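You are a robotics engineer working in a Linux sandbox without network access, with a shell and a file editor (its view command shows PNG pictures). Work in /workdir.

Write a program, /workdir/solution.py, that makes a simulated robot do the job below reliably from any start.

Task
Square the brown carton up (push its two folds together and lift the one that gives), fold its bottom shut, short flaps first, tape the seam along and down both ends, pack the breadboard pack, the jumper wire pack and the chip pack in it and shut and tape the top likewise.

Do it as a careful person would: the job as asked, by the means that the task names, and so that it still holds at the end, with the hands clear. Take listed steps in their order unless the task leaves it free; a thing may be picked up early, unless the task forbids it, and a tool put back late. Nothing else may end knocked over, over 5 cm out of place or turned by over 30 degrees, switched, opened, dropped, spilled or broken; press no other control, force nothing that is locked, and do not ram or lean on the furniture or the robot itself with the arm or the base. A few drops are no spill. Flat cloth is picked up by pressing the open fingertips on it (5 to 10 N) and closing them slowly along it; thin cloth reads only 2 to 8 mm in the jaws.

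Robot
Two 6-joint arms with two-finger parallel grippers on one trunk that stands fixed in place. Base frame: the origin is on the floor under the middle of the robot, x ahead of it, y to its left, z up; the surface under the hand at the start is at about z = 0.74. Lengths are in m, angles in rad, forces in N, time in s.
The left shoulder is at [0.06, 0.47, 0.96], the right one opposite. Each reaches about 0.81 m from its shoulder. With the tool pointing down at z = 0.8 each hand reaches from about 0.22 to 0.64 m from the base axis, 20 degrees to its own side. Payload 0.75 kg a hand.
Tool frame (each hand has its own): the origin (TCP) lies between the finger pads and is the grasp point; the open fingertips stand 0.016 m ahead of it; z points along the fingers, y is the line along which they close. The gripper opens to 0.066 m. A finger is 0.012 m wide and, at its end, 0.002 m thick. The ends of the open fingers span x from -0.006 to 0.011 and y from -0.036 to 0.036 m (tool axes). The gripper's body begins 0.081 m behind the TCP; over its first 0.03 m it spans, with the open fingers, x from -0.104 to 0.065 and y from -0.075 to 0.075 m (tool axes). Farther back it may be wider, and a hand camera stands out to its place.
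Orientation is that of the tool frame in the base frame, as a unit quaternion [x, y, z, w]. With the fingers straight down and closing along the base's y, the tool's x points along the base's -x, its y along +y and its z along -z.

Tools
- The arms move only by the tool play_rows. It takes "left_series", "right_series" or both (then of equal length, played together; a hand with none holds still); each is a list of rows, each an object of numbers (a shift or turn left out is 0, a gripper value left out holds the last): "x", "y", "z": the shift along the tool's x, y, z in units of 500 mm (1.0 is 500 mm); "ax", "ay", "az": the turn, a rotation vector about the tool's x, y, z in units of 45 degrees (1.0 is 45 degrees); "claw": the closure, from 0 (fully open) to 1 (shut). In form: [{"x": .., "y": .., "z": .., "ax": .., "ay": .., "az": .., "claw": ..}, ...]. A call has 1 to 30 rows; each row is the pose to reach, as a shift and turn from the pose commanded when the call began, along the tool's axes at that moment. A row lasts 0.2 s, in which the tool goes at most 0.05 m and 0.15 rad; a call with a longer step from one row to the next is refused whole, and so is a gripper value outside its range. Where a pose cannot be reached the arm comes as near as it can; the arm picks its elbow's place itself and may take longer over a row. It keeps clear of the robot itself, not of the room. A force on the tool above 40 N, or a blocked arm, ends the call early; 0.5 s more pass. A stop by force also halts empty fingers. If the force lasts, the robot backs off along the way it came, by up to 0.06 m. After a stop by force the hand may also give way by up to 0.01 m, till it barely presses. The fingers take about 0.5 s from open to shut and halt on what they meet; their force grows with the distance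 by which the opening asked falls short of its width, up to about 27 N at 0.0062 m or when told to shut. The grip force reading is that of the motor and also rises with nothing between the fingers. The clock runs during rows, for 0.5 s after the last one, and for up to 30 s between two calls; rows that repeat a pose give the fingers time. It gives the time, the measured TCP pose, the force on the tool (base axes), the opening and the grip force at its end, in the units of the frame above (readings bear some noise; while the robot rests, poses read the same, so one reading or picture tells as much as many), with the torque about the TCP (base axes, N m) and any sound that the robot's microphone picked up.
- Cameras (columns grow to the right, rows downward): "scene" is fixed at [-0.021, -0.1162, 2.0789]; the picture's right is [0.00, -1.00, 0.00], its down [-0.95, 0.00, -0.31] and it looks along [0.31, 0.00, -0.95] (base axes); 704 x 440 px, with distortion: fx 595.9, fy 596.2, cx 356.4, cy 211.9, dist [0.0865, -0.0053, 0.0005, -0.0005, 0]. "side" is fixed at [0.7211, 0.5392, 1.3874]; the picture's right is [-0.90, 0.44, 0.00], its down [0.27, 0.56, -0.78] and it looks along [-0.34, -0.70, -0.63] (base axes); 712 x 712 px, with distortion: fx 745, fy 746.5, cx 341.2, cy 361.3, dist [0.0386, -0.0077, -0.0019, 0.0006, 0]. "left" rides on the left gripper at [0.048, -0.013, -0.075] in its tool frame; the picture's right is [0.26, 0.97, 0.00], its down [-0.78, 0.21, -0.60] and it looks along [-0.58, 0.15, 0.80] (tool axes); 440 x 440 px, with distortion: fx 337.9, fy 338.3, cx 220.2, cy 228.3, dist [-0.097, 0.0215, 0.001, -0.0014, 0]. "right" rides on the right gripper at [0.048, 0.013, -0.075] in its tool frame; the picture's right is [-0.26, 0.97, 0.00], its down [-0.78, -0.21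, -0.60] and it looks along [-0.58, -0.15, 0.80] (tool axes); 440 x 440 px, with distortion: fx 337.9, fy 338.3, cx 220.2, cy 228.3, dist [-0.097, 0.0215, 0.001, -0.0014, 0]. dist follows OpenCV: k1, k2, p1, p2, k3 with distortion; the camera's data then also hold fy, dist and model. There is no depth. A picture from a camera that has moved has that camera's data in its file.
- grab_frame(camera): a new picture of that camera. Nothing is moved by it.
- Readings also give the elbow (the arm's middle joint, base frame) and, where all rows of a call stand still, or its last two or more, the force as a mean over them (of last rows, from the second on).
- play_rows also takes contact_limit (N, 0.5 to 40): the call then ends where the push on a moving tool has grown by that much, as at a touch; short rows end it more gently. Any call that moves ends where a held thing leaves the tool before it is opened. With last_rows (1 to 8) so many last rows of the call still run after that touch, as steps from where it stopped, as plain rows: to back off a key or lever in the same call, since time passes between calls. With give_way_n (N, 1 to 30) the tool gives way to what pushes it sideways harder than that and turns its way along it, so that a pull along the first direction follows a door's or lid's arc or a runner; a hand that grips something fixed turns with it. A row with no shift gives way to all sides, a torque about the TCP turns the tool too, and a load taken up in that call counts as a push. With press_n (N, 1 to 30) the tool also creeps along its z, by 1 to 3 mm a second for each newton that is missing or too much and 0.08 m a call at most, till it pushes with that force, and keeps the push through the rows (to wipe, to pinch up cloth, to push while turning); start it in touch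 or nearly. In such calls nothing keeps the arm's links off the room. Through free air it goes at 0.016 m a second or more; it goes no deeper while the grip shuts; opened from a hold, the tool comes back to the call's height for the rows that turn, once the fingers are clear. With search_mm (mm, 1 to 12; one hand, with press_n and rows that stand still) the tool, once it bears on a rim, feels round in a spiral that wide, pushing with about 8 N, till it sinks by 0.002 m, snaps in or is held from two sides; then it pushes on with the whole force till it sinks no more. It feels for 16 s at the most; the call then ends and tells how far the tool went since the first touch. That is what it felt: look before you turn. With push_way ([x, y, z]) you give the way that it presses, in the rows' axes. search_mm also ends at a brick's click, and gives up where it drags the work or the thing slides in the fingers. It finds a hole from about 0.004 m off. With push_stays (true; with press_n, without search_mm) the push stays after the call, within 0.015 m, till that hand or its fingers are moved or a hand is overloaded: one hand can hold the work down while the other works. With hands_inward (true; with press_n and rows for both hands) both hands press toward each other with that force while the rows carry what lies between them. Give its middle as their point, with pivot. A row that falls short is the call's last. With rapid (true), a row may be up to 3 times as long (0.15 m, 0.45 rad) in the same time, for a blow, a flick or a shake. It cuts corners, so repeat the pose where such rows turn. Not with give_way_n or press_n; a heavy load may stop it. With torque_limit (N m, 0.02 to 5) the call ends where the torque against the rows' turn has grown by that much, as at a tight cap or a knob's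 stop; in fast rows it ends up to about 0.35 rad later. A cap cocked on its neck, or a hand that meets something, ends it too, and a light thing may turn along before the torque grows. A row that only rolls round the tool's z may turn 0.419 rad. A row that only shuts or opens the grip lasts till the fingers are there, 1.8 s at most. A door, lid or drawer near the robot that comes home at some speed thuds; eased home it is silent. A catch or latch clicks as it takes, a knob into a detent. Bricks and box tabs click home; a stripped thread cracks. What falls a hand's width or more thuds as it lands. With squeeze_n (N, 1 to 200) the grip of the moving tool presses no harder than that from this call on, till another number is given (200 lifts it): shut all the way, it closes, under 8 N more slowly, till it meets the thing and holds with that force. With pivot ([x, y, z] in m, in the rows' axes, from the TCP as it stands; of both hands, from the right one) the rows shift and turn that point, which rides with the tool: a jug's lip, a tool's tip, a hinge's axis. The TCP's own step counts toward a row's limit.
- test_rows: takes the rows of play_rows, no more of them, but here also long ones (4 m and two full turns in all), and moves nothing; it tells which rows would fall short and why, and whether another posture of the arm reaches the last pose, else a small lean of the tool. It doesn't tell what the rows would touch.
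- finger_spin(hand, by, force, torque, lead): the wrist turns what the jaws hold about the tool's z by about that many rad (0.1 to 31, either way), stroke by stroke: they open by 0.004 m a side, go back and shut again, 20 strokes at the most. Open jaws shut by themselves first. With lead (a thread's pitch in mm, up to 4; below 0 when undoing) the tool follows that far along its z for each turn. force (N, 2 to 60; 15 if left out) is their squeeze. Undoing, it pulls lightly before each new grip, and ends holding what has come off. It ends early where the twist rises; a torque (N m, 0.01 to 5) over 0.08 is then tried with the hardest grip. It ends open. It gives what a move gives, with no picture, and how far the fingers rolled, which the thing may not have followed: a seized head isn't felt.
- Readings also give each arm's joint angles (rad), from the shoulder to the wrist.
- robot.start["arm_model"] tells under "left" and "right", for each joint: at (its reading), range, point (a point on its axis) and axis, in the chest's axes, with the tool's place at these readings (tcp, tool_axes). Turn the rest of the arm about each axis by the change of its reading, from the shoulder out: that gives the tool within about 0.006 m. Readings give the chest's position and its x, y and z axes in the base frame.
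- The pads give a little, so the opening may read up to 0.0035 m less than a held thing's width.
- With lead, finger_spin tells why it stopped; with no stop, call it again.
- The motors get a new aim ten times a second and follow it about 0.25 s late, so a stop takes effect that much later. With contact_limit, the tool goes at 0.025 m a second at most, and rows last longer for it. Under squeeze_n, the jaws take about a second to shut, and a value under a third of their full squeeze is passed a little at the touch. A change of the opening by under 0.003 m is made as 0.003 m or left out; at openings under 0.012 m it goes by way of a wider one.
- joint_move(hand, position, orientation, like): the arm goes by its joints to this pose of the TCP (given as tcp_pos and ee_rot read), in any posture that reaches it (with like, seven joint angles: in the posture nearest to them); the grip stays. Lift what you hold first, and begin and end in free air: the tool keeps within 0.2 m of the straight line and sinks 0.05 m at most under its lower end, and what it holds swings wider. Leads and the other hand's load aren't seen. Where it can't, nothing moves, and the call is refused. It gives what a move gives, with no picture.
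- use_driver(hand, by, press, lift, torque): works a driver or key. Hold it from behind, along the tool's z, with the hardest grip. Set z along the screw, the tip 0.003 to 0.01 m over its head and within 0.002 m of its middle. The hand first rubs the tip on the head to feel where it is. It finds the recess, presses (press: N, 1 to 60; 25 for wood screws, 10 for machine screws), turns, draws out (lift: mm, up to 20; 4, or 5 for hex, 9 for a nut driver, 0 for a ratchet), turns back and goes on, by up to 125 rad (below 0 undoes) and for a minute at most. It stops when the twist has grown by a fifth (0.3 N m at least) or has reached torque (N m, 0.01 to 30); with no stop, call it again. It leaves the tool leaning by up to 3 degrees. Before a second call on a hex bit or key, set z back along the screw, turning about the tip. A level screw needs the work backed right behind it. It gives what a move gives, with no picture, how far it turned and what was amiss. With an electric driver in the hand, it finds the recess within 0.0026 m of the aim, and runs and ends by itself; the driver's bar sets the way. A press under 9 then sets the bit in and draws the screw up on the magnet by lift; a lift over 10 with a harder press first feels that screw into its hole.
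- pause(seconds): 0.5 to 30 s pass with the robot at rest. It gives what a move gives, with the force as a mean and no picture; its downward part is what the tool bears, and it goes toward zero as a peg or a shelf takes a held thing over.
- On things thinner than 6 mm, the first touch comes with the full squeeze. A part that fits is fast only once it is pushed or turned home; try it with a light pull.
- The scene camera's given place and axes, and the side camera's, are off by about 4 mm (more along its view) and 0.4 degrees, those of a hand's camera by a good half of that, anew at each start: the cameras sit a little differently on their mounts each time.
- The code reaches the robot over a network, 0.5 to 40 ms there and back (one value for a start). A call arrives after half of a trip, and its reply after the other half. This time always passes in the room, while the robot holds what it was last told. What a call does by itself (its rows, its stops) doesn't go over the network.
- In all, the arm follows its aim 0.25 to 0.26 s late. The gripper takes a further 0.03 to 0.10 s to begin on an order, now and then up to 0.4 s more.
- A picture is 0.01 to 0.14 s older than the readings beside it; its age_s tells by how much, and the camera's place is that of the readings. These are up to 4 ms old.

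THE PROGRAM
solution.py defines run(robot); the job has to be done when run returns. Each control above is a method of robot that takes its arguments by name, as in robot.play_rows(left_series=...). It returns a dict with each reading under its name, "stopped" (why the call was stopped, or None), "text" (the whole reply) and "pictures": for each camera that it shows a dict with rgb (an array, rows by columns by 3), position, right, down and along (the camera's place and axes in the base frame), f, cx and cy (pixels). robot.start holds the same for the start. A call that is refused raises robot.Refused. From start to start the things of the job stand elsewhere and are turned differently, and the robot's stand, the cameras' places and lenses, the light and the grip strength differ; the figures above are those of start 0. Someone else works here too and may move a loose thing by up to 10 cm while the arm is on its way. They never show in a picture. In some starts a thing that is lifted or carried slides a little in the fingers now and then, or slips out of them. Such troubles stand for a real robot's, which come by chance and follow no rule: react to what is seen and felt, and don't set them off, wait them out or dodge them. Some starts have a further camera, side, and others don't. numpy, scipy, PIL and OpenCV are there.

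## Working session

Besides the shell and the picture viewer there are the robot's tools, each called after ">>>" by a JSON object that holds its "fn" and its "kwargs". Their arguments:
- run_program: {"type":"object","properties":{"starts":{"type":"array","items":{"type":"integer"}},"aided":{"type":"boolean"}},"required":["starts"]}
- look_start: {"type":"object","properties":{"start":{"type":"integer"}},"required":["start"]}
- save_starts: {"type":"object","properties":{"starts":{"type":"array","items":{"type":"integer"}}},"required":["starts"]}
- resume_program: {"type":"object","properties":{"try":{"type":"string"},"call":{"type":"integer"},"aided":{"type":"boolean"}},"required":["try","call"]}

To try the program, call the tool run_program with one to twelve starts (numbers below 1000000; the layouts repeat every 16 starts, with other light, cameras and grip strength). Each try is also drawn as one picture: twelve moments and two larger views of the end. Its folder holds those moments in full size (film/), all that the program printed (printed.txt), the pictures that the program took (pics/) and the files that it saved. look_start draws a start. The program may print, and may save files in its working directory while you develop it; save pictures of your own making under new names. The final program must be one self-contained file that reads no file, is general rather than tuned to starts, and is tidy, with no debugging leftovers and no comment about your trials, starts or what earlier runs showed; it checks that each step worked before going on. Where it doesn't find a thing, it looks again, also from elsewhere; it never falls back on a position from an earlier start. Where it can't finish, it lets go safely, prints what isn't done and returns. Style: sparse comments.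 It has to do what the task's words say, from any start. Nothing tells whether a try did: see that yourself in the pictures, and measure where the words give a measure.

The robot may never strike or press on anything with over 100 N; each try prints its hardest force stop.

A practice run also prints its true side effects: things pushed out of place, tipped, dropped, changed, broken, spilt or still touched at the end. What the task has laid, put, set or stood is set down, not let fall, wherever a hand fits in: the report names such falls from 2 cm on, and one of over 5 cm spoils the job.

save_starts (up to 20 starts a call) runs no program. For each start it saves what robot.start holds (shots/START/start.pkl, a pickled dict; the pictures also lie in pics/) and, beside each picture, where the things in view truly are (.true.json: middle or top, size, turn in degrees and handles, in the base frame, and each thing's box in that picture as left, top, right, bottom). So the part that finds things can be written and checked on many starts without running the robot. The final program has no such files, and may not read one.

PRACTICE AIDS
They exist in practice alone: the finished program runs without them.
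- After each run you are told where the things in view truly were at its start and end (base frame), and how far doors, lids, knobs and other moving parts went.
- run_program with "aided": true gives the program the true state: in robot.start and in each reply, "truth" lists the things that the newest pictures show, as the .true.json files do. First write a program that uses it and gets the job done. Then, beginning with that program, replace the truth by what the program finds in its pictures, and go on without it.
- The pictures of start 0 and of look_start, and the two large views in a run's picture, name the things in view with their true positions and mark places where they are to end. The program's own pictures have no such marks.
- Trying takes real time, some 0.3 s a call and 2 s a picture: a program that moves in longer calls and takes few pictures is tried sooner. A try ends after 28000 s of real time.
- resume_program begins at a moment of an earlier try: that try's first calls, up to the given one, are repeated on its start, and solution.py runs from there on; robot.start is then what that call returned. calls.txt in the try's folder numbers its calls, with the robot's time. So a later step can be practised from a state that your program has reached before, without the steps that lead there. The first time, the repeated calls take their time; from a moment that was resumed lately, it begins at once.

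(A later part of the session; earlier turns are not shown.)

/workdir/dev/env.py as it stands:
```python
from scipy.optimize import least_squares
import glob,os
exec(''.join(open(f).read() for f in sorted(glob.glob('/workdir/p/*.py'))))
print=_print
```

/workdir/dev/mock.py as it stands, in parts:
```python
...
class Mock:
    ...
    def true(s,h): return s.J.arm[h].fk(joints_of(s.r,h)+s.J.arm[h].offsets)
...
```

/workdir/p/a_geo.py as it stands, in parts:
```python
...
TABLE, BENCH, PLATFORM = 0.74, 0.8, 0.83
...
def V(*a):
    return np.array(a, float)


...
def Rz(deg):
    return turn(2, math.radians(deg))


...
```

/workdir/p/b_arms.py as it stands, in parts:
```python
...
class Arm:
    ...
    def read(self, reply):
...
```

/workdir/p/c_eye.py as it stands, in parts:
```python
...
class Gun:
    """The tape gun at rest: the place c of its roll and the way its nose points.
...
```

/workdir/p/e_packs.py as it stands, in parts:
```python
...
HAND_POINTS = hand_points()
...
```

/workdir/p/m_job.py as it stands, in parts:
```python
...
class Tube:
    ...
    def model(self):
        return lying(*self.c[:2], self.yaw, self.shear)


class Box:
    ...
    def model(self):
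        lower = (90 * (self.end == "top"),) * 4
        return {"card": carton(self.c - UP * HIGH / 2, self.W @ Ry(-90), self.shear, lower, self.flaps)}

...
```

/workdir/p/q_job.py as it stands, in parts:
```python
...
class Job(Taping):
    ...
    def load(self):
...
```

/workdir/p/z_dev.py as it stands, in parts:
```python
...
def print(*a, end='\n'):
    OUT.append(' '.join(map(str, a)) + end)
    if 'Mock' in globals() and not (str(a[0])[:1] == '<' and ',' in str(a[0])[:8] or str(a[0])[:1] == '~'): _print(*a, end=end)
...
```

```bash
cd /workdir && P=runs/112_start103/pics; python3 dev/mont.py 3 520 $P/054_scene.png $P/152_scene.png $P/164_scene.png $P/218_scene.png $P/220_left.png $P/221_right.png $P/325_scene.png $P/386_scene.png $P/452_scene.png; sed -n 140,200p runs/112_start103/calls.txt | cut -c1-200 | tr '\n' ';'; cat p/b_arms.py
```

```text
140 199.2 s grab_frame;141 202.0 s play_rows;142 202.0 s grab_frame;143 203.2 s play_rows;144 204.0 s play_rows;145 204.7 s play_rows;146 205.5 s play_rows;147 206.2 s play_rows;148 207.0 s play_rows;149 207.8 s play_rows;150 208.5 s play_rows;151 209.2 s play_rows;152 210.0 s play_rows;153 210.7 s play_rows;154 211.4 s play_rows;155 212.3 s play_rows;156 213.3 s play_rows;157 214.1 s play_rows;158 214.9 s play_rows;159 215.6 s play_rows;160 216.3 s play_rows;161 217.0 s play_rows;162 217.8 s play_rows;163 218.6 s play_rows;164 219.3 s play_rows;165 220.1 s play_rows;166 220.8 s play_rows;167 221.6 s play_rows;168 222.4 s play_rows;169 223.1 s play_rows;170 224.6 s play_rows;171 226.0 s play_rows;172 227.3 s play_rows;173 228.7 s play_rows;174 230.0 s play_rows;175 231.1 s play_rows;176 232.2 s play_rows;177 233.5 s play_rows;178 234.7 s play_rows;179 235.8 s play_rows;180 236.7 s play_rows;181 238.0 s play_rows;182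 239.1 s play_rows;183 240.2 s play_rows;184 241.6 s play_rows;185 242.9 s play_rows;186 244.0 s play_rows;187 245.2 s play_rows;188 246.5 s play_rows;189 247.9 s joint_move;190 250.0 s joint_move;191 250.7 s play_rows;192 250.7 s grab_frame;193 253.5 s play_rows;194 253.5 s grab_frame;195 253.5 s grab_frame;196 256.0 s play_rows;197 256.0 s grab_frame;198 256.3 s grab_frame;199 258.2 s play_rows;200 258.3 s grab_frame;# Moving the arms

SAG = V(0, -0.0135, -0.0095, 0, 0, 0)
RUB = 0.85 * V(0.0027, 0.0115, 0.0095, 0.0035, 0.0035, 0.003)
STIFF = V(70, 225, 225, 70, 130, 9)


class Trouble(Exception):
    pass


class Unseen(Trouble):
    pass


def capped(v, most):
    return v * min(1.0, most / max(np.linalg.norm(v), 1e-9))


class Arm:
    """What one arm is to do: its point `tip` (tool axes) belongs at `at`, turned as `R`, and pushes with `press`.
    `lead` and `twist` are small corrections learnt from the readings."""

    def __init__(self, side, reply):
        self.side = side
        self.offsets, self.base, self.tip = np.zeros(6), np.zeros(3), np.zeros(3)
        self.read(reply)
        self.restart(self.q)

    def restart(self, q):
        self.goal, self.drift = q, np.zeros(6)
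        self.cmd, self.aim = fk(self.side, q - self.offsets), self.fk(q)
        self.at, self.R = self.aim[0] + self.aim[1] @ self.tip, self.aim[1]
        self.lead, self.twist, self.press, self.pressed = np.zeros((4, 3))
        self.yields = False

    def read(self, reply):
        h = self.side
        told = joints_of(reply, h)
        self.q = told + self.offsets
        self.tcp, self.axes = self.fk(self.q)
        self.tcp = self.tcp + reply[h + "_tcp_pos"] - fk(h, told)[0]
        self.push = -V(*reply[h + "_contact_force"])
        self.width, self.grip = reply[h + "_width"], reply[h + "_grip_force"]

    def fk(self, q):
        p, R = fk(self.side, q)
        return p + self.base, R

    def posture(self, p, R, bend=1):
        return posture(self.side, p - self.base, R, bend)

    def margin(self, q):
        return -9.0 if q is None else min(margin(q), margin(q - self.offsets))

    @property
    def pos(self):
        return self.tcp + self.axes @ self.tip

    def use(self, tip):
        self.at = self.at + self.R @ (tip - self.tip)
        self.lead = self.lead + (rv(self.twist) - np.eye(3)) @ self.R @ (tip - self.tip)
        self.tip = tip

    def pose(self):
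        """The TCP's pose; where the arm is too short, the hand leans toward the shoulder."""
        at, R = self.at + self.lead, rv(self.twist) @ self.R
        for _ in range(50):
            hand = R @ (self.tip + UP * HAND)
            back = SHOULDER[self.side] + self.base - at + hand
            if np.linalg.norm(back) < REACH:
                break
            R = rv(unit(np.cross(back, hand)) * 0.005) @ R
        return at - R @ self.tip, R

    def sweep(self, q0, q1, n):
        """Postures from q0 to q1 in which the tool doesn't dip; the wrist skips its straight position in one step."""
        lowest, straight, way = min(fk(self.side, q)[0][2] for q in (q0, q1)), self.offsets[4], [q0]
        for q in np.linspace(q0, q1, n + 1)[1:]:
            p, R = fk(self.side, q)
            raised = ik(self.side, V(*p[:2], max(p[2], lowest)), R, q)
            q = q if raised is None else np.r_[raised[:3], q[3:]]
            bent = np.copysign(0.065, q[4] - straight)
            q[4] = straight + max(q[4] - straight, bent, key=abs)
            if bent * (way[-1][4] - straight) < 0:
                way += [np.r_[way[-1][:4], straight + side * bent, way[-1][5]] for side in (-1, 1)]
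            way.append(q)
        return way[1:]

    def holding(self, q, at):
        """The posture with the wrist of q that has the tip at this place."""
        for _ in range(6):
            axes, points, p, R = chain(self.side, q)
            tip = p + R @ self.tip
            q = q + np.r_[np.linalg.solve(np.cross(axes, tip - points)[:3].T, at - self.base - tip), 0, 0, 0]
        return q

    def order(self, p, R, press):
        """The command that brings the soft joints to this pose against sag, friction and the push."""
        q = ik(self.side, p - self.base, R, self.goal)
        if self.margin(q) < 0.03 or np.abs(q - self.goal).max() > 0.9:
            raise Trouble(f"the {self.side} arm cannot reach {np.round(p, 3)}")
        self.drift = np.clip(self.drift + (q - self.goal) / 0.002, -1, 1)
        self.goal, self.aim, self.pressed = q, (p, R), press
        axes, points = chain(self.side, q)[:2]
        bend = np.cross(axes, p - self.base + R @ self.tip - points) @ press / STIFF
        return fk(self.side, q - self.offsets + SAG + RUB * self.drift + bend)

    def trim(self, by_force=True, gain=0.7, most=0.007):
        """Correct by the last reading: by the place, and along the push by the force."""
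        miss, along = self.at - self.pos, np.zeros(3)
        if self.yields:
            way = unit(self.press)
            lack = ((self.pressed - self.push) @ way) * (0.0017 - 0.0011 * way[2] ** 2) * by_force
            along = way * np.clip(self.lead @ way + gain * np.clip(lack, -0.012, 0.012), -0.03, 0.03)
            self.lead, miss = self.lead - way * (self.lead @ way), miss - way * (miss @ way)
        self.lead = along + capped(self.lead + gain * miss, most)
        self.twist = capped(self.twist + gain * rlog(self.R @ self.axes.T), 0.04)

    def rebase(self):
        """Take the place reached as the aim, with the command unchanged."""
        self.lead, self.at = self.lead + self.at - self.pos, self.pos

    def relax(self):
        self.at = self.pos
        self.lead, self.twist, self.press = np.zeros((3, 3))


class Arms:
    def __init__(self, robot):
        self.robot = robot
        self.arm = {h: Arm(h, robot.start) for h in HANDS}
        self.left, self.right = self.arm["left"], self.arm["right"]

    def take(self, reply):
        self.reply = reply
        for a in self.arm.values():
            a.read(reply)

    def play(self, paths, **options):
        """paths: hand -> one (position, axes, claw) for each row."""
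        n = max(map(len, paths.values()))
        trial = {h: copy.copy(self.arm[h]) for h in paths}
        orders = {h: [] for h in paths}
        for k in range(n):
            legs, parts = {}, 1
            for h, a in trial.items():
                p, R, claw = paths[h][min(k, len(paths[h]) - 1)]
                (p0, R0), a.cmd = a.cmd, a.order(p, R, a.pressed + (a.press - a.pressed) / min(n - k, max(3 - k, 1)))
                legs[h] = (p0, R0, a.cmd[0] - p0, rlog(R0.T @ a.cmd[1]), claw)
                parts = max(parts, math.ceil(np.linalg.norm(legs[h][2]) / 0.048), math.ceil(np.linalg.norm(legs[h][3]) / 0.145))
            for h, (p0, R0, shift, spin, claw) in legs.items():
                orders[h] += [(p0 + shift * s, R0 @ rv(spin * s), claw) for s in np.arange(1, parts + 1) / parts]
        n = max(map(len, orders.values()))
        for i in range(0, n, 30):
            series = {}
            for h, path in orders.items():
                a = self.arm[h]
                p0, R0 = a.cmd
                rows = series[h + "_series"] = []
                for p, R, claw in path[i:i + 30]:
                    step = np.r_[R0.T @ (p - p0) / 0.5, rlog(R0.T @ R) / (math.pi / 4)]
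                    rows.append(dict(zip(("x", "y", "z", "ax", "ay", "az"), map(float, step))))
                    if claw is not None:
                        rows[-1]["claw"] = float(claw)
                a.cmd, a.goal, a.aim, a.drift, a.pressed = (p, R), trial[h].goal, trial[h].aim, trial[h].drift, trial[h].pressed
            self.take(self.robot.play_rows(**series, **options))
            if self.reply["stopped"] or "out of reach" in self.reply["text"]:
                for h in HANDS if self.reply["stopped"] else paths:
                    self.arm[h].restart(self.arm[h].q)
                raise Trouble(f"a move was stopped: {self.reply['stopped'] or 'out of reach'}")
        for h in paths:
            a = self.arm[h]
            if np.abs(a.q - a.goal).max() > 1:
                a.restart(a.q)
                raise Trouble(f"the {h} arm did not follow")

    def go(self, ways, step=0.035, hold=0, **options):
        """ways: hand -> waypoint or list of them, each (place, axes, claw); None keeps. Hands go in step."""
        ways = {h: w if isinstance(w, list) else [w] for h, w in ways.items()}
        paths = {h: [] for h in ways}
        last = {h: self.arm[h].aim for h in ways}
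        for k in range(max(map(len, ways.values()))):
            legs, n = {}, 1
            for h, way in ways.items():
                a = self.arm[h]
                at, R, claw = (*way[min(k, len(way) - 1)], None, None, None)[:3]
                a.at, a.R = a.at if at is None else at, a.R if R is None else R
                (p0, R0), (p1, R1) = last[h], a.pose()
                legs[h] = (p0 + R0 @ a.tip, p1 + R1 @ a.tip, R0, rlog(R0.T @ R1), claw)
                far = max(np.linalg.norm(p1 - p0), np.linalg.norm(legs[h][1] - legs[h][0]))
                n = max(n, math.ceil(far / step), math.ceil(np.linalg.norm(legs[h][3]) / min(0.11, 6 * step)))
                last[h] = (p1, R1)
            for h, (t0, t1, R0, spin, claw) in legs.items():
                for s in np.arange(1, n + 1) / n:
                    R = R0 @ rv(spin * s)
                    paths[h].append((t0 + (t1 - t0) * s - R @ self.arm[h].tip, R, claw))
        self.play({h: path + path[-1:] * hold for h, path in paths.items()}, **options)

    def steer(self, ways, push={}, brace={}, step=0.02, by_force=True, **options):
        """Like go, after a correction by the last reading. push: hand -> force that it is to keep up,
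        brace: hand -> force that it is to bear in its place."""
        for h in ways:
            a = self.arm[h]
            a.press, a.yields = push.get(h, brace.get(h, np.zeros(3))), h in push
            a.trim(by_force)
        self.go(ways, step, **options)

    def settle(self, hands=HANDS, within=0.0015, push={}, tries=4):
        for _ in range(tries):
            off = []
            for h in hands:
                a = self.arm[h]
                miss = a.at - a.pos
                if h in push:
                    way = unit(push[h])
                    miss += way * ((np.linalg.norm(push[h]) - a.push @ way) * 0.0008 - miss @ way)
                off.append(np.linalg.norm(miss))
            if max(off) < within:
                return
            self.steer({h: () for h in hands}, push)

    def feel(self, hands, way=-UP, force=5.0, far=0.04, step=0.003):
        """Creep on till each hand bears on something; gives the places, None for no touch."""
        rest = {h: self.arm[h].push @ way for h in hands}
        found = {}
        for _ in range(math.ceil(far / step)):
            self.go({h: (self.arm[h].at + way * step,) for h in hands if h not in found})
            found.update({h: self.arm[h].pos for h in hands if h not in found and self.arm[h].push @ way > rest[h] + force})
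            if len(found) == len(hands):
                break
        return {h: found.get(h) for h in hands}

    def swing(self, goals, hold=0, bend=1):
        """Go by the joints through free air. goals: hand -> (place, axes, claw)."""
        spans, n = {}, 1
        for h, goal in goals.items():
            a = self.arm[h]
            a.relax()
            a.at, a.R, claw = (*goal, None)[:3]
            q1 = a.posture(*a.pose(), bend)
            if a.margin(q1) < 0.03:
                raise Trouble(f"the {h} arm cannot reach {np.round(a.at, 3)}")
            q0 = a.goal
            spans[h] = (q0, q1, claw)
            poses = [fk(h, q0 + (q1 - q0) * s) for s in np.linspace(0, 1, 21)]
            for (p0, R0), (p1, R1) in zip(poses, poses[1:]):
                n = max(n, math.ceil(20 * np.linalg.norm(p1 - p0) / 0.04), math.ceil(20 * np.linalg.norm(rlog(R0.T @ R1)) / 0.12))
        paths = {h: [(*self.arm[h].fk(q), claw) for q in self.arm[h].sweep(q0, q1, n)] for h, (q0, q1, claw) in spans.items()}
        self.play({h: path + path[-1:] * hold for h, path in paths.items()})

    def bend_over(self, h, at, R, bend, tries=3):
        """Bend the wrist over to its other side, while the tip goes straight to its new place."""
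        a = self.arm[h]
        way = a.sweep(a.goal, a.posture(at - R @ a.tip, R, bend), 16)
        try:
            self.play({h: [(*a.fk(a.holding(q, tip)), None) for q, tip in zip(way, np.linspace(a.at, at, len(way)))]})
        except Trouble:
            if self.reply["stopped"] or tries == 1:
                raise
            self.bend_over(h, at, R, bend, tries - 1)
        a.at, a.R = at, R

    def travel(self, h, q):
        """A joint move, which also sets the commanded pose anew."""
        a, s = self.arm[h], -SIDE[h]
        told = q - a.offsets
        p, R = fk(h, told)
        like = V(s * told[0], told[1], 0, told[2], s * told[3], told[4], s * told[5])
        self.take(self.robot.joint_move(hand=h, position=p.tolist(), orientation=Rot.from_matrix(R).as_quat().tolist(),
                                        like=like.tolist()))
        a.restart(q)
```

View /workdir/v/m.png

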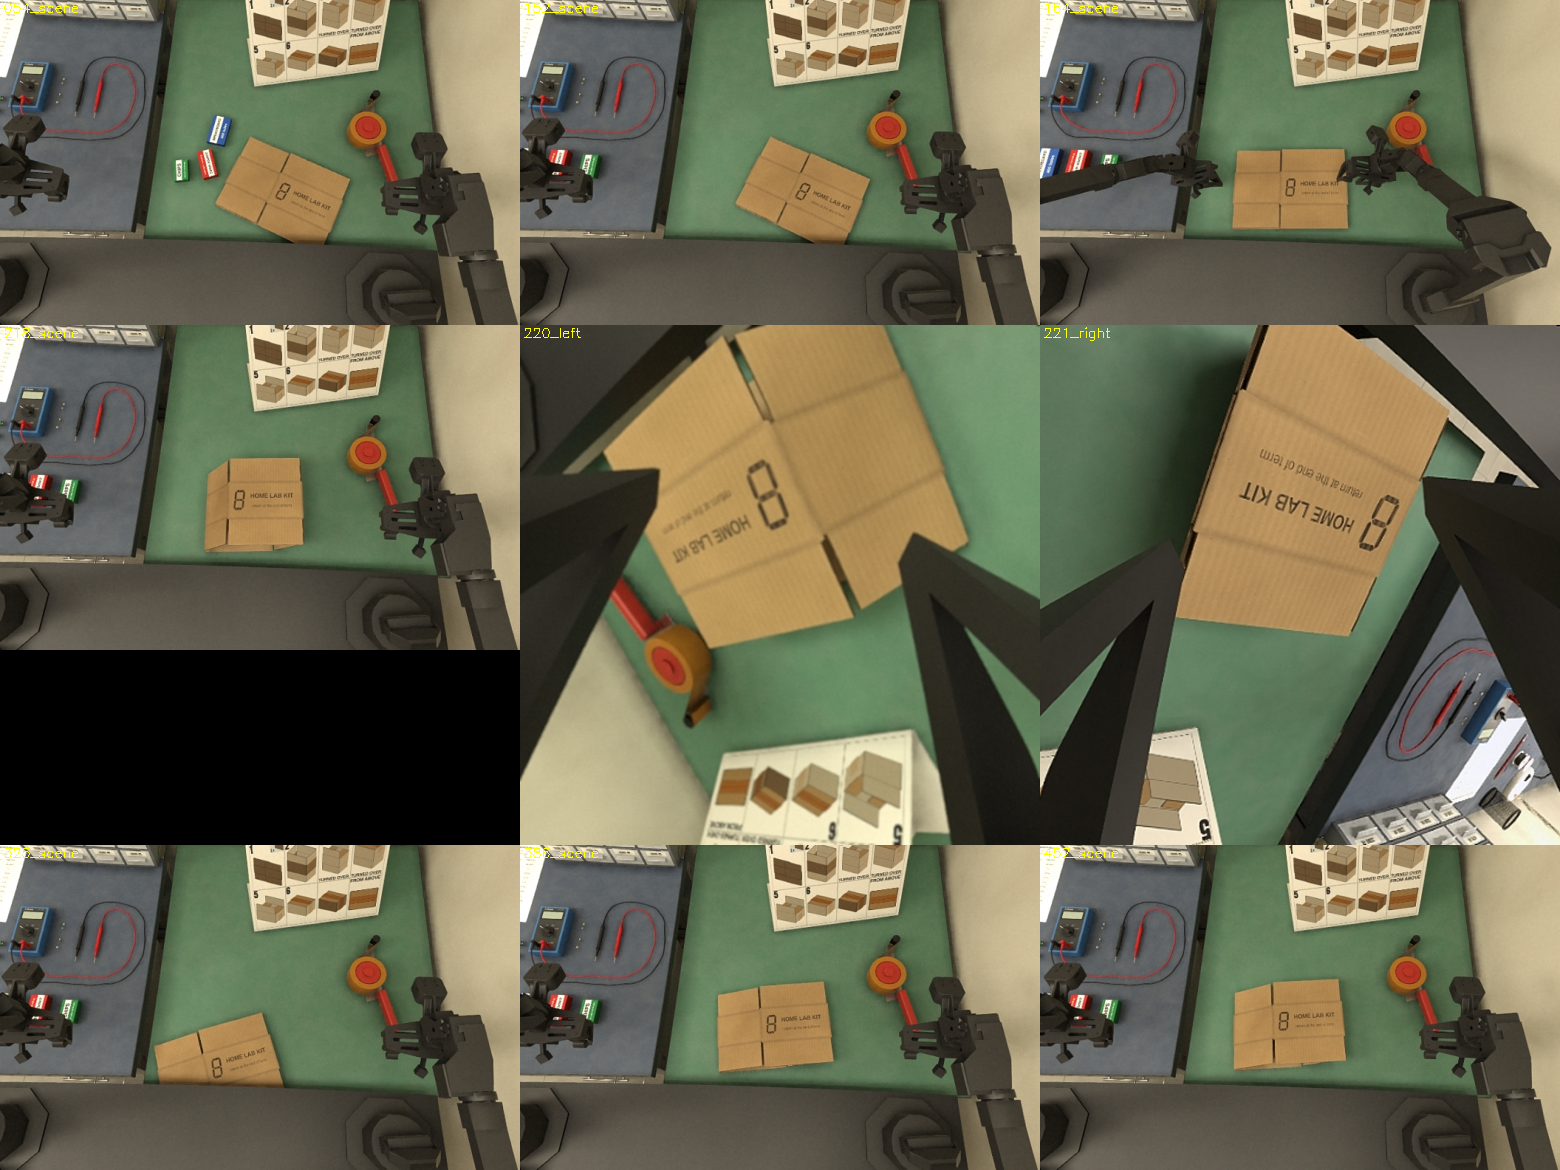

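```bash
cd /workdir && cat dev/clear.py; cat p/z_dev.py; cat > dev/x7.py <<'E'
def run(robot):
    s=robot.start
    print({k:v for k,v in s.items() if k.startswith('left') or k in ('stopped','time_s')})
    print(s.get('text'))
    for t in s.get('truth',[]): print(t)
E
cp dev/x7.py solution.py
```

```text
import glob,pickle,sys,numpy as np
exec(open('/workdir/dev/env.py').read())
def boxd(P,lo,hi):
    d=np.maximum(np.maximum(lo-P,P-hi),-1); out=np.linalg.norm(np.maximum(d,0),axis=1); return np.where(out>0,out,d.max(1))
F={'bench':(V(0.2,0.195,0),V(1,1,BENCH)),'plat':(V(-1,-1,0),V(0.19,1,PLATFORM)),'table':(V(0.19,-0.64,0),V(1,0.19,TABLE))}
body=HAND_POINTS[HAND_POINTS[:,2]<-0.03]
for f in sys.argv[1:]:
    L=pickle.load(open(glob.glob(f'runs/{f}/log.pkl')[0],'rb')); M=pickle.load(open(glob.glob(f'runs/{f}/marks.pkl')[0],'rb'))
    st=sorted((v[0],k) for k,v in M.items() if not k.isdigit()); print(f)
    out={}
    for e in L:
        if e[0]!='move': continue
        stage=[k for n,k in st if n<e[3]][-1]
        for h,(at,R,tip) in e[4].items():
            P=at+(body-tip)@R.T
            for n,(lo,hi) in F.items():
                d=boxd(P,lo,hi).min()
                if d<0.016: out.setdefault((stage,h,n),[]).append(f'{e[3]}:{d*1e3:.0f}')
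    for k,v in out.items(): print(' ',*k,' '.join(v[:12]))
import pickle as _pk, base64 as _b64, zlib as _z
np.set_printoptions(precision=4, suppress=True, linewidth=150)
LOG = []; MARKS = {}
def ff(v, k=1): return ','.join(f'{x*k:.0f}' for x in v)
class Done(Exception): pass
class Spy:
    def __init__(s, robot, n=0): s.r = robot; s.start = robot.start; s.Refused = robot.Refused; s.n = n; s.truth = robot.start.get('truth', []); s.job = None; s.last = robot.start
    def __getattr__(s, name):
        def call(**kw):
            r = getattr(s.r, name)(**kw); s.n += 1
            if 'truth' in r: s.truth = r['truth']
            if name == 'grab_frame': LOG.append(('pic', s.n, kw['camera'], {k: v for k, v in s.last.items() if k not in ('pictures', 'text')}, r['pictures'][kw['camera']], r.get('truth')))
            elif name != 'test_rows':
                s.last = r
                LOG.append(('move', {h: s.job.arm[h].cmd for h in HANDS}, {k: v for k, v in r.items() if k != 'pictures'}, s.n, {h: (a.at, a.R, a.tip) for h, a in s.job.arm.items()}))
                s.job.take(r); mark(s.job, str(s.n))
                if r.get('heard'): print(r['heard'].replace('rip', '~').replace(', ', ''), end='')
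                if r['stopped']: print(f'STOP@{s.n}', r['stopped'][:70])
                for l in r.get('text', '').split('\n'):
                    if l and not l.startswith(('time_s', 'left_', 'right_', 'left joints', 'right joints', 'heard:', 'chest', 'stops so', 'stopped')): print(f'NOTE@{s.n}', l[:140])
            return r
        return call
def truth(J, cam=None):
    if cam: J.robot.grab_frame(camera=cam if cam != 'side' or 'side' in J.robot.start['pictures'] else 'scene')
    return {t['name'].replace('brown carton ', ''): t for t in J.robot.truth}
def tell(J, tag='', cam=None, hands=(), gun=False):
    T = truth(J, cam); s = f'<{tag}@{J.robot.n}> '
    for n, t in sorted(T.items()):
        k = ''.join(w[0] for w in n.split())
        if 'now' in t and (k == 'lw' or (k[-1] == 'f' and abs(t['now']) > 1.9) or (k == 'rw' and 'left wall' not in T)): s += f"{k}={t['now']:.0f} "
    for n in ('brown carton', 'red tape gun')[:1 + gun]:
        if n in T: s += f"| {ff(T[n]['centre'], 1000)} y{T[n].get('yaw'):.0f} t{T[n].get('tilt')} "
    for h in hands: a = J.arm[h]; s += f'| {h[0].upper()} {ff(a.pos, 1000)} e {ff(a.pos - a.at, 1000)} P {ff(a.push)} '
    print(s); return T
def gtell(J, box, u, z, lean):
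    T = truth(J); g = T.get('red tape gun'); R = J.right; s = f'<{u*1e3:.0f},{z*1e3:.0f},{lean}@{J.robot.n}>'; b = T.get('brown carton')
    if g and g['centre'][2] > 0.78:
        from scipy.optimize import least_squares
        c = V(*g['centre']); hd = V(*g['handles'][0]) - c; R0 = R.axes @ GUN_TOOL.T; y = math.radians(g['yaw'])
        def res(x):
            G = rv(x) @ R0
            return np.r_[(G @ V(-0.0935, -0.0175, 0) - hd) / 0.0005, (math.degrees(math.acos(np.clip(G[2, 2], -1, 1))) - g['tilt']) / 0.4, (G[1, 0] * math.cos(y) - G[0, 0] * math.sin(y)) / 0.01, x / 0.2]
        G = rv(least_squares(res, np.zeros(3)).x) @ R0
        s += ' ro ' + ff(box.W.T @ (c + G @ V(0.141, -0.05, 0) - box.at(0, 0, 0.002)), 1e3) + ' sl ' + ff(np.degrees(rlog(R0.T @ G)))
    s += f' e {ff(box.W.T @ (R.pos - R.at), 1e3)} P {ff(box.W.T @ R.push)} w{R.width*1e4-200:.0f}'
    if b and truebox(T) is not None: t = truebox(T); s += f' | {ff(box.W.T @ (t[:3] - box.c), 1e3)} {t[3]:.0f}'
    print(s)
def truebox(T):
    t = T.get('brown carton')
    if not t or t['centre'][2] < 0.77: return None
    yaw = wrapped(t['yaw'] + 90); up = t['centre'][2] < 0.83
    sh = T.get('left wall', T.get('right wall', {'now': 88}))['now']
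    return np.r_[V(*t['centre']) + Rz(yaw) @ V(0.072 * (-1 if up else 1), -0.07 * cos(sh), 0) + UP * HIGH / 2, yaw]
OUT = []; _print = print
def print(*a, end='\n'):
    OUT.append(' '.join(map(str, a)) + end)
    if 'Mock' in globals() and not (str(a[0])[:1] == '<' and ',' in str(a[0])[:8] or str(a[0])[:1] == '~'): _print(*a, end=end)
def after(name, f):
    old = getattr(Job, name)
    def new(J, *a, **k):
        r = old(J, *a, **k); f(J, r, *a); return r
    setattr(Job, name, new)
def _exam(J, b, *a):
    T = truth(J); t = T.get('brown carton'); tb = truebox(T) if b.end != 'side' else t and V(*t['centre'], t['yaw'] + 90)
    print(f'[{b.end}]', ff(b.c[:2], 1e3), f'y{b.yaw:.0f} s{b.shear:.0f}', ff(getattr(b, 'flaps', ())), 'T' + ''.join('.#'[int(t)] for t in getattr(b, 'tape', ())), 'err', tb is not None and ff((V(*b.c[:2], b.yaw) - tb[[0, 1, 3]]) * (1e3, 1e3, 1)), end=' '); tell(J)
def _pick(J, r, name, *a):
    t = truth(J).get(name); L = J.left; p = J.things[name]
    print(f'<pick@{J.robot.n}>', name[:4], ff(p.middle, 1e3), int(p.yaw), r and ff(J.carried[1][:2]), r and t and (ff(L.axes.T @ (V(*t['centre']) - L.tcp), 1e3), t['tilt']))
after('examine', _exam); after('pick', _pick); after('pop', lambda J, *a: tell(J, 'pop', hands=HANDS))
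after('roll', lambda J, r, *a: gtell(J, *a[:4])); after('drag', lambda J, r, m: print('drag', len(m), J.robot.n))
after('calibrate', lambda J, r: print('cal', *[ff(np.degrees(a.offsets)) for a in J.arm.values()]))
after('find_roller', lambda J, r: print('roller', ff(J.roller - ROLLER, 1e3)))
_retreat = Job.retreat
def retreat(J, *a):
    import sys, traceback; e = sys.exc_info()[1] or sys.last_value
    print(f'!!@{J.robot.n}', str(e)[:70], e and [(f.name, f.lineno) for f in traceback.extract_tb(e.__traceback__)[1:] if f.name not in ('new', 'go', 'steer', 'play')]); _retreat(J, *a)
Job.retreat = retreat
def _init(e, *a): import sys; Exception.__init__(e, *a); sys.last_value = e
Trouble.__init__ = _init
import sys; sys.last_value = None
def _gun(J, g, *a):
    t = truth(J).get('red tape gun'); e = ''
    if t: e = f"true {ff(t['centre'], 1e3)} y{t['yaw']:.0f} t{t['tilt']} err {g and ff((g.c - g.W @ V(.0367, .0113 * cos(g.tilt), 0) - t['centre'])[:2], 1e3)}"
    print(f'<gun@{J.robot.n}>', g and (ff(g.c[:2], 1e3), f'y{g.yaw:.0f} s{g.tilt}'), e)
after('find_gun', _gun); after('nudge_gun', lambda J, *a: print('nudged', J.robot.n)); after('move_gun', lambda J, *a: print('moved', J.robot.n)); after('turn_gun', lambda J, *a: print('turned', J.robot.n))
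STAGES = [(n, (lambda J, f=f: getattr(J, f.__name__)())) for n, (_, f) in zip('cal park square stand short close flip load short2 close2'.split(), STEPS)]
import io as _io
class _P(_pk.Pickler):
    def persistent_id(s, o): return o.__name__ if isinstance(o, type) and globals().get(o.__name__) is o and o.__module__ == Done.__module__ else None
class _U(_pk.Unpickler):
    def persistent_load(s, n): return globals()[n]
def mark(J, name):
    f = _io.BytesIO(); _P(f).dump({k: v for k, v in J.__dict__.items() if k not in ('robot',)} | {'reply': {k: v for k, v in getattr(J, 'reply', {}).items() if k != 'pictures'}})
    MARKS[name] = (J.robot.n, f.getvalue())
def devrun(robot, stages):
    spy = Spy(robot, RESUME[1] if RESUME else 0)
    if RESUME:
        J = Job.__new__(Job); J.__dict__.update(_U(_io.BytesIO(_z.decompress(_b64.b64decode(RESUME[2])))).load()); J.robot = spy
        names = [s[0] for s in stages]; stages = stages[names.index(RESUME[0]):]
    else: J = Job(spy)
    spy.job = J
    try:
        for name, f in stages:
            print('==', name, spy.n); mark(J, name); f(J)
        mark(J, 'end')
    except Done: print('gave up')
    except Exception as e:
        import traceback; print('EXC', repr(e)[:200], [(f.name, f.lineno) for f in traceback.extract_tb(e.__traceback__)[1:]], 'call', spy.n)
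    finally:
        open('dev.txt', 'w').write(''.join(OUT)); 'Mock' in globals() or _print(*[l[:150] for l in ''.join(OUT).splitlines() if '!!' in l or 'EXC' in l or 'NOTE' in l][:8], sep='\n')
        _pk.dump(LOG, open('log.pkl', 'wb')); _pk.dump(MARKS, open('marks.pkl', 'wb'))
def DBG(fits, cost, errors):
    f = sorted(fits, key=cost); print('   ', *[f"{ff(x.flaps) or int(x.shear)}:{cost(x):.0f}" for x in f[:4]], f'n{len(errors(f[0]))} {(np.abs(errors(f[0])) < 3).mean():.2f}')
```

>>> {"fn": "resume_program", "kwargs": {"try": "112_start103", "call": 179, "aided": true}}

```text
start 103: the program ran to its end; ended at 236 s after 0 calls; force stops 0; side effects: kit carton back is still touched; picture: runs/113_start103/film.png
truly, at the start (base frame, m): brown carton middle [0.362, -0.149, 0.742], turned -113.0 degrees; breadboard pack middle [0.525, -0.008, 0.75], turned -11.0 degrees; brown carton inside top [0.321, -0.132, 0.813], turned -113.0 degrees; jumper wire pack middle [0.411, 0.019, 0.753], turned -162.0 degrees; chip pack middle [0.388, 0.096, 0.752], turned 8.0 degrees; brown carton back wall middle [0.306, -0.278, 0.751], turned to 178.0 degrees (shut 90.0, open 0.0); brown carton back top flap middle [0.386, -0.312, 0.751], turned to 0.0 degrees (shut 90.0, open 0.0); brown carton back bottom flap middle [0.227, -0.244, 0.751], turned to 0.0 degrees (shut 90.0, open 0.0); brown carton left wall middle [0.374, -0.122, 0.748], turned to 2.0 degrees (shut 90.0, open 0.0); brown carton front top flap middle [0.441, -0.184, 0.742], turned to 0.0 degrees (shut 90.0, open 0.0); brown carton left top flap middle [0.45, -0.154, 0.748], turned to 0.0 degrees (shut 90.0, open 0.0); brown carton front bottom flap middle [0.283, -0.115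, 0.742], turned to 0.0 degrees (shut 90.0, open 0.0); brown carton left bottom flap middle [0.298, -0.089, 0.748], turned to 0.0 degrees (shut 90.0, open 0.0); red tape gun middle [0.499, -0.485, 0.769], turned 15.0 degrees
truly, at the end (base frame, m): brown carton middle [0.349, -0.091, 0.742], turned -87.0 degrees; breadboard pack middle [0.374, 0.562, 0.81], turned 0.0 degrees; brown carton inside top [0.304, -0.093, 0.813], turned -87.0 degrees; jumper wire pack middle [0.373, 0.477, 0.813], turned 180.0 degrees; chip pack middle [0.373, 0.392, 0.812], turned 0.0 degrees; brown carton back wall middle [0.347, -0.047, 0.878], turned to 71.9 degrees (shut 90.0, open 0.0); brown carton left wall middle [0.343, 0.033, 0.81], turned to 108.1 degrees (shut 90.0, open 0.0); brown carton left top flap middle [0.426, 0.037, 0.81], turned to 0.0 degrees (shut 90.0, open 0.0); brown carton left bottom flap middle [0.261, 0.029, 0.81], turned to 0.0 degrees (shut 90.0, open 0.0); brown carton right wall middle [0.353, -0.17, 0.811], turned to 108.1 degrees (shut 90.0, open 0.0); brown carton back bottom flap middle [0.261, -0.051, 0.878], turned to 0.0 degrees (shut 90.0, open 0.0); brown carton back top flap middle [0.433, -0.043, 0.878], turned to 0.0 degrees (shut 90.0, open 0.0); brown carton right bottom flap middle [0.27, -0.174, 0.811], turned to 0.1 degrees (shut 90.0, open 0.0); brown carton right top flap middle [0.435, -0.167, 0.811], turned to 0.0 degrees (shut 90.0, open 0.0); brown carton front bottom flap middle [0.263, -0.095, 0.742], turned to 0.1 degrees (shut 90.0, open 0.0); brown carton front top flap middle [0.435, -0.087, 0.742], turned to 1.2 degrees (shut 90.0, open 0.0)
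truly, parts that move: brown carton back wall turns from 90 (shut) to 0 (open) degrees: 178 at the start, 71.9 to 178 on the way, 71.9 at the end; brown carton back top flap turns from 90 (shut) to 0 (open) degrees: 0 at the start, 0 to 0 on the way, 0 at the end; brown carton back bottom flap turns from 90 (shut) to 0 (open) degrees: 0 at the start, 0 to 0 on the way, 0 at the end; brown carton left wall turns from 90 (shut) to 0 (open) degrees: 2 at the start, 2 to 108.1 on the way, 108.1 at the end; brown carton front top flap turns from 90 (shut) to 0 (open) degrees: 0 at the start, 0 to 1.2 on the way, 1.2 at the end; brown carton left top flap turns from 90 (shut) to 0 (open) degrees: 0 at the start, 0 to 0 on the way, 0 at the end; brown carton front bottom flap turns from 90 (shut) to 0 (open) degrees: 0 at the start, 0 to 0.1 on the way, 0.1 at the end; brown carton left bottom flap turns from 90 (shut) to 0 (open) degrees: 0 at the start, 0 to 0 on the way, 0 at the end
ire pack', 'centre': [0.373, 0.477, 0.813], 'size': [0.086, 0.044, 0.026], 'yaw': 180.0, 'tilt': 0, 'foot_top_z': [0.8, 0.826]}
{'name': 'chip pack', 'centre': [0.373, 0.392, 0.812], 'size': [0.064, 0.042, 0.024], 'yaw': 0.0, 'tilt': 0, 'foot_top_z': [0.8, 0.824]}
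{'name': 'brown carton back wall', 'centre': [0.347, -0.047, 0.878], 'moves': 'turns', 'axis': [-1.0, -0.05, 0.0], 'pivot': [0.351, -0.147, 0.876], 'now': 71.9, 'shut_open': [90.0, 0.0]}
{'name': 'brown carton left wall', 'centre': [0.343, 0.033, 0.81], 'moves': 'turns', 'axis': [-1.0, -0.05, 0.0], 'pivot': [0.342, 0.053, 0.877], 'now': 108.1, 'shut_open': [90.0, 0.0]}
{'name': 'brown carton left top flap', 'centre': [0.426, 0.037, 0.81], 'handles': [[0.453, 0.038, 0.81]], 'moves': 'turns', 'axis': [0.01, -0.31, -0.95], 'pivot': [0.39, 0.035, 0.81], 'now': 0.0, 'shut_open': [90.0, 0.0]}
{'name': 'brown carton left bottom flap', 'centre': [0.261, 0.029, 0.81], 'handles': [[0.233, 0.035, 0.831]], 'moves': 'turns', 'axis': [-0.01, 0.31, 0.95], 'pivot': [0.297, 0.031, 0.81], 'now': 0.0, 'shut_open': [90.0, 0.0]}
{'name': 'brown carton back bottom flap', 'centre': [0.261, -0.051, 0.878], 'handles': [[0.235, -0.084, 0.878]], 'moves': 'turns', 'axis': [0.05, -1.0, 0.0], 'pivot': [0.296, -0.049, 0.878], 'now': 0.0, 'shut_open': [90.0, 0.0]}
{'name': 'brown carton back top flap', 'centre': [0.433, -0.043, 0.878], 'handles': [[0.46, -0.042, 0.878]], 'moves': 'turns', 'axis': [-0.05, 1.0, 0.0], 'pivot': [0.397, -0.045, 0.878], 'now': 0.0, 'shut_open': [90.0, 0.0]}
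{'name': 'brown carton front bottom flap', 'centre': [0.263, -0.095, 0.742], 'handles': [[0.234, -0.063, 0.742]], 'moves': 'turns', 'axis': [-0.05, 1.0, 0.0], 'pivot': [0.298, -0.093, 0.742], 'now': 0.1, 'shut_open': [90.0, 0.0]}
{'name': 'brown carton front top flap', 'centre': [0.435, -0.087, 0.742], 'handles': [[0.462, -0.085, 0.743]], 'moves': 'turns', 'axis': [0.05, -1.0, 0.0], 'pivot': [0.399, -0.088, 0.742], 'now': 1.2, 'shut_open': [90.0, 0.0]}
{'name': 'red meter lead', 'centre': [0.57, 0.358, 0.806], 'corners': [[0.721, 0.321, 0.802], [0.544, 0.537, 0.854], [0.484, 0.47, 0.802], [0.604, 0.252, 0.802]], 'top_z': 0.855}
{'name': 'black meter lead', 'centre': [0.577, 0.356, 0.806], 'corners': [[0.724, 0.264, 0.802], [0.728, 0.398, 0.802], [0.473, 0.542, 0.81], [0.49, 0.258, 0.802]], 'top_z': 0.854}
{'name': 'red meter probe', 'centre': [0.596, 0.36, 0.806], 'size': [0.011, 0.132, 0.011], 'yaw': -90.0, 'tilt': 0, 'foot_top_z': [0.8, 0.811]}
```

```bash
cd /workdir && head -c 2500 runs/113_start103/printed.txt; sed -n 176,190p runs/112_start103/calls.txt; ls runs/113_start103/film
```

```text
{'stopped': None, 'time_s': 235.8, 'left_tcp_pos': [0.3418, 0.0888, 0.7619], 'left_ee_rot': [-0.045, 0.958, -0.28, 0.029], 'left_contact_force': [1.6, -4.9, -2.6], 'left_torque': [0.1, -0.07, 0.01], 'left_width': 0.0, 'left_grip_force': 24.6, 'left_joint angles': [0.801, 0.579, 0.0, 1.969, 1.246, 0.34, -0.255], 'left_elbow': [0.209, 0.3161, 1.1781], "left joints allow a turn about the tool's z of": [2.793, -3.316]}
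time_s: 235.8
left_tcp_pos: [0.3418, 0.0888, 0.7619]
left_ee_rot: [-0.045, 0.958, -0.28, 0.029]
left_contact_force: [1.6, -4.9, -2.6]
left_torque: [0.1, -0.07, 0.01]
left_width: 0.0
left_grip_force: 24.6
left_joint angles: [0.801, 0.579, 0.0, 1.969, 1.246, 0.34, -0.255]
left_elbow: [0.209, 0.3161, 1.1781]
right_tcp_pos: [0.35, -0.1143, 0.9013]
right_ee_rot: [-0.017, 0.997, -0.081, -0.008]
right_contact_force: [1.5, 0.5, 8.7]
right_torque: [0.24, 0.0, -0.09]
right_width: 0.066
right_grip_force: 0.0
right_joint angles: [0.925, 0.52, 0.0, 1.363, -0.087, 1.398, 0.911]
right_elbow: [0.181, -0.3101, 1.1907]
left joints allow a turn about the tool's z of: [2.793, -3.316]
chest position: [0.0001, 0.0, 0.96]
chest axes: [[1.0, 0.0, 0.0], [0.0, 1.0, 0.0], [0.0, 0.0, 1.0]]
{'name': 'brown carton', 'centre': [0.349, -0.091, 0.742], 'size': [0.2, 0.101, 0.004], 'yaw': -87.0, 'tilt': 0, 'foot_top_z': [0.74, 0.743]}
{'name': 'breadboard pack', 'centre': [0.374, 0.562, 0.81], 'size': [0.092, 0.057, 0.02], 'yaw': 0.0, 'tilt': 0, 'foot_top_z': [0.8, 0.82]}
{'name': 'brown carton inside', 'top': [0.304, -0.093, 0.813], 'size': [0.188, 0.128], 'yaw': -87.0}
{'name': 'jumper wire pack', 'centre': [0.373, 0.477, 0.813], 'size': [0.086, 0.044, 0.026], 'yaw': 180.0, 'tilt': 0, 'foot_top_z': [0.8, 0.826]}
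{'name': 'chip pack', 'centre': [0.373, 0.392, 0.812], 'size': [0.064, 0.042, 0.024], 'yaw': 0.0, 'tilt': 0, 'foot_top_z': [0.8, 0.824]}
{'name': 'brown carton back wall', 'centre': [0.347, -0.047, 0.878], 'moves': 'turns', 'axis': [-1.0, -0.05, 0.0], 'pivot': [0.351, -0.147, 0.876], 'now': 71.9, 'shut_open': [90.0, 0.0]}
{'name': 'brown carton left wall', 'centre': [0.343, 0.033, 0.81], 'moves': 'turns', 'axis': [-1.0, -0.05, 0.0], 'pivot': [0.342, 0.053, 0.877], 'now': 108.1, 'shut_open': [90.0, 0.0]}
{'name': 'brown carton left top flap', 'centre': [0.426, 0.037, 0.81], 'handles': [[0.453, 0.038, 0.81]], 'moves': 'turns', 'axis': [0.01, -0.31, -0.95], 'pivot': [0.39, 0.035, 0.81], 'now': 0.0, 'shut_open': [90.0, 0.0]}
{'name': 'brown carton left bottom flap', 'centr176 232.2 s play_rows
177 233.5 s play_rows
178 234.7 s play_rows
179 235.8 s play_rows
180 236.7 s play_rows
181 238.0 s play_rows
182 239.1 s play_rows
183 240.2 s play_rows
184 241.6 s play_rows
185 242.9 s play_rows
186 244.0 s play_rows
187 245.2 s play_rows
188 246.5 s play_rows
189 247.9 s joint_move
190 250.0 s joint_move
00_0s.png
01_21s.png
02_37s.png
03_58s.png
04_84s.png
05_101s.png
06_113s.png
07_133s.png
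08_157s.png
09_189s.png
10_210s.png
11_236s.png
```

```bash
cd /workdir && ls -d runs/10[2-9]_* runs/11[01]_* | tr '\n' ' '; for r in $(ls runs/10[2-9]_*/log.pkl runs/11[01]_*/log.pkl | cut -d/ -f2); do echo $r $(wc -l < runs/$r/calls.txt); done; grep -n "TAPE_AT" p/*.py | head -3; python3 dev/clear.py 108_start82
```

```text
runs/102_start52 runs/103_start72 runs/104_start72 runs/105_start72 runs/106_start72 runs/107_start80 runs/107_start81 runs/107_start82 runs/107_start83 runs/107_start84 runs/107_start85 runs/107_start86 runs/107_start87 runs/107_start88 runs/107_start89 runs/108_start82 runs/109_start82 runs/110_start82 runs/111_start82 102_start52 389
103_start72 860
104_start72 917
105_start72 716
106_start72 658
108_start82 386
p/o_tape.py:187:WALL, TAPE_AT = ENDS + ROLLER_RADIUS, V(0.34, -0.135, 38)
p/q_job.py:89:        goal = Box(box.end, *TAPE_AT)
108_start82
  square left bench 117:2 118:2 119:2 120:-1 121:-1 122:-3 123:-4 124:-1 125:-1 126:-1 127:2 128:4
  square left table 122:13 123:10
  stand left bench 171:7 172:7 173:7 174:7 175:7 176:7 186:13 187:16
  flip left bench 355:1 356:5 357:8 358:8 359:8 360:8ls: cannot access 'runs/11[01]_*/log.pkl': No such file or directory
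```

```bash
cd /workdir && cat > dev/gunclear.py <<'E'
import glob,pickle,sys,json,numpy as np
exec(open('/workdir/dev/env.py').read())
L=pickle.load(open('runs/108_start82/log.pkl','rb'))
def pts(lo,hi):
    return np.vstack([e[4]['right'][0]+(HAND_POINTS-e[4]['right'][2])@e[4]['right'][1].T for e in L if e[0]=='move' and lo<=e[3]<=hi])
sq=pts(115,150); fl=pts(355,360)
print('lowest body',sq[sq[:,1]<-0.36][:,2].min(), sq[sq[:,2]<0.81][:,1].min(), sq[sq[:,2]<0.81][:,0].max(), '|', fl[fl[:,2]<0.815].min(0), fl[fl[:,2]<0.815].max(0))
for s in range(200,216):
    f=glob.glob(f'shots/{s}/pics/*scene*.true.json')[0]; T=json.load(open(f)); T=T if isinstance(T,list) else T.get('things',T)
    g=[t for t in T if t['name']=='red tape gun'][0]
    W=Rz(g['yaw']); c=V(*g['centre'][:2],TABLE)+W@V(.0367,.0113,0)
    G=Gun(c[0],c[1],g['yaw']); m=G.model()
    def d(P):
        out=[]
        loc=(P-G.c)@G.W
        r=np.maximum(np.hypot(loc[:,0],loc[:,1])-0.054,0); z=np.maximum(loc[:,2]-0.059,0); out.append(np.hypot(r,z).min())
        q=np.maximum(np.abs(loc-V(-0.1243,-0.0258,0.0295))-V(0.064,0.0105,0.014),0); out.append(np.linalg.norm(q,axis=1).min())
        q=np.maximum(np.abs(loc-V(0.02,-0.045,0.0295))-V(0.1,0.03,0.03),0); out.append(np.linalg.norm(q,axis=1).min())
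        return int(min(out)*1e3)
    print(s%16,g['centre'],g['yaw'],'square',d(sq),d(sq-Y*0.01),'flip',d(fl))
E
python3 dev/gunclear.py
```

```text
lowest body 0.7872809206440373 -0.3964880995215936 0.37749123496306564 | [ 0.3073 -0.3916  0.7989] [ 0.3604 -0.3165  0.8147]
  File "/workdir/dev/gunclear.py", line 10, in <module>
    g=[t for t in T if t['name']=='red tape gun'][0]
      ~~~~~~~~~~~~~~~~~~~~~~~~~~~~~~~~~~~~~~~~~~~^^^
IndexError: list index out of range
```

```bash
cd /workdir && python3 - <<'E'
s=open('dev/gunclear.py').read()
s=s.replace("""f=glob.glob(f'shots/{s}/pics/*scene*.true.json')[0]; T=json.load(open(f)); T=T if isinstance(T,list) else T.get('things',T)
    g=[t for t in T if t['name']=='red tape gun'][0]""","""T=[t for k in (s,s+16,s+32) for f in glob.glob(f'shots/{k}/pics/*.true.json') for t in (lambda T:T if isinstance(T,list) else T.get('things',T))(json.load(open(f)))]
    g=[t for t in T if t['name']=='red tape gun']
    if not g: print(s,'none'); continue
    g=g[0]""")
open('dev/gunclear.py','w').write(s)
E
python3 dev/gunclear.py
```

```text
lowest body 0.7872809206440373 -0.3964880995215936 0.37749123496306564 | [ 0.3073 -0.3916  0.7989] [ 0.3604 -0.3165  0.8147]
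8 [0.414, -0.461, 0.769] 10.0 square 32 27 flip 49
9 [0.434, -0.502, 0.769] 10.0 square 69 64 flip 89
10 [0.468, -0.469, 0.769] 9.0 square 68 61 flip 101
11 [0.362, -0.434, 0.769] 8.0 square 0 0 flip 7
12 [0.493, -0.441, 0.769] 13.0 square 60 56 flip 86
13 [0.424, -0.537, 0.769] 16.0 square 84 76 flip 104
14 [0.441, -0.464, 0.769] -1.0 square 61 55 flip 79
15 [0.44, -0.52, 0.769] 25.0 square 76 70 flip 96
0 [0.428, -0.483, 0.769] 2.0 square 58 53 flip 77
1 [0.521, -0.517, 0.769] 12.0 square 125 118 flip 150
2 [0.414, -0.511, 0.769] 10.0 square 63 56 flip 81
211 none
4 [0.414, -0.461, 0.769] 10.0 square 32 27 flip 49
5 [0.494, -0.435, 0.769] 28.0 square 52 49 flip 90
6 [0.502, -0.425, 0.769] 23.0 square 54 52 flip 93
7 [0.499, -0.485, 0.769] 15.0 square 89 82 flip 127
```

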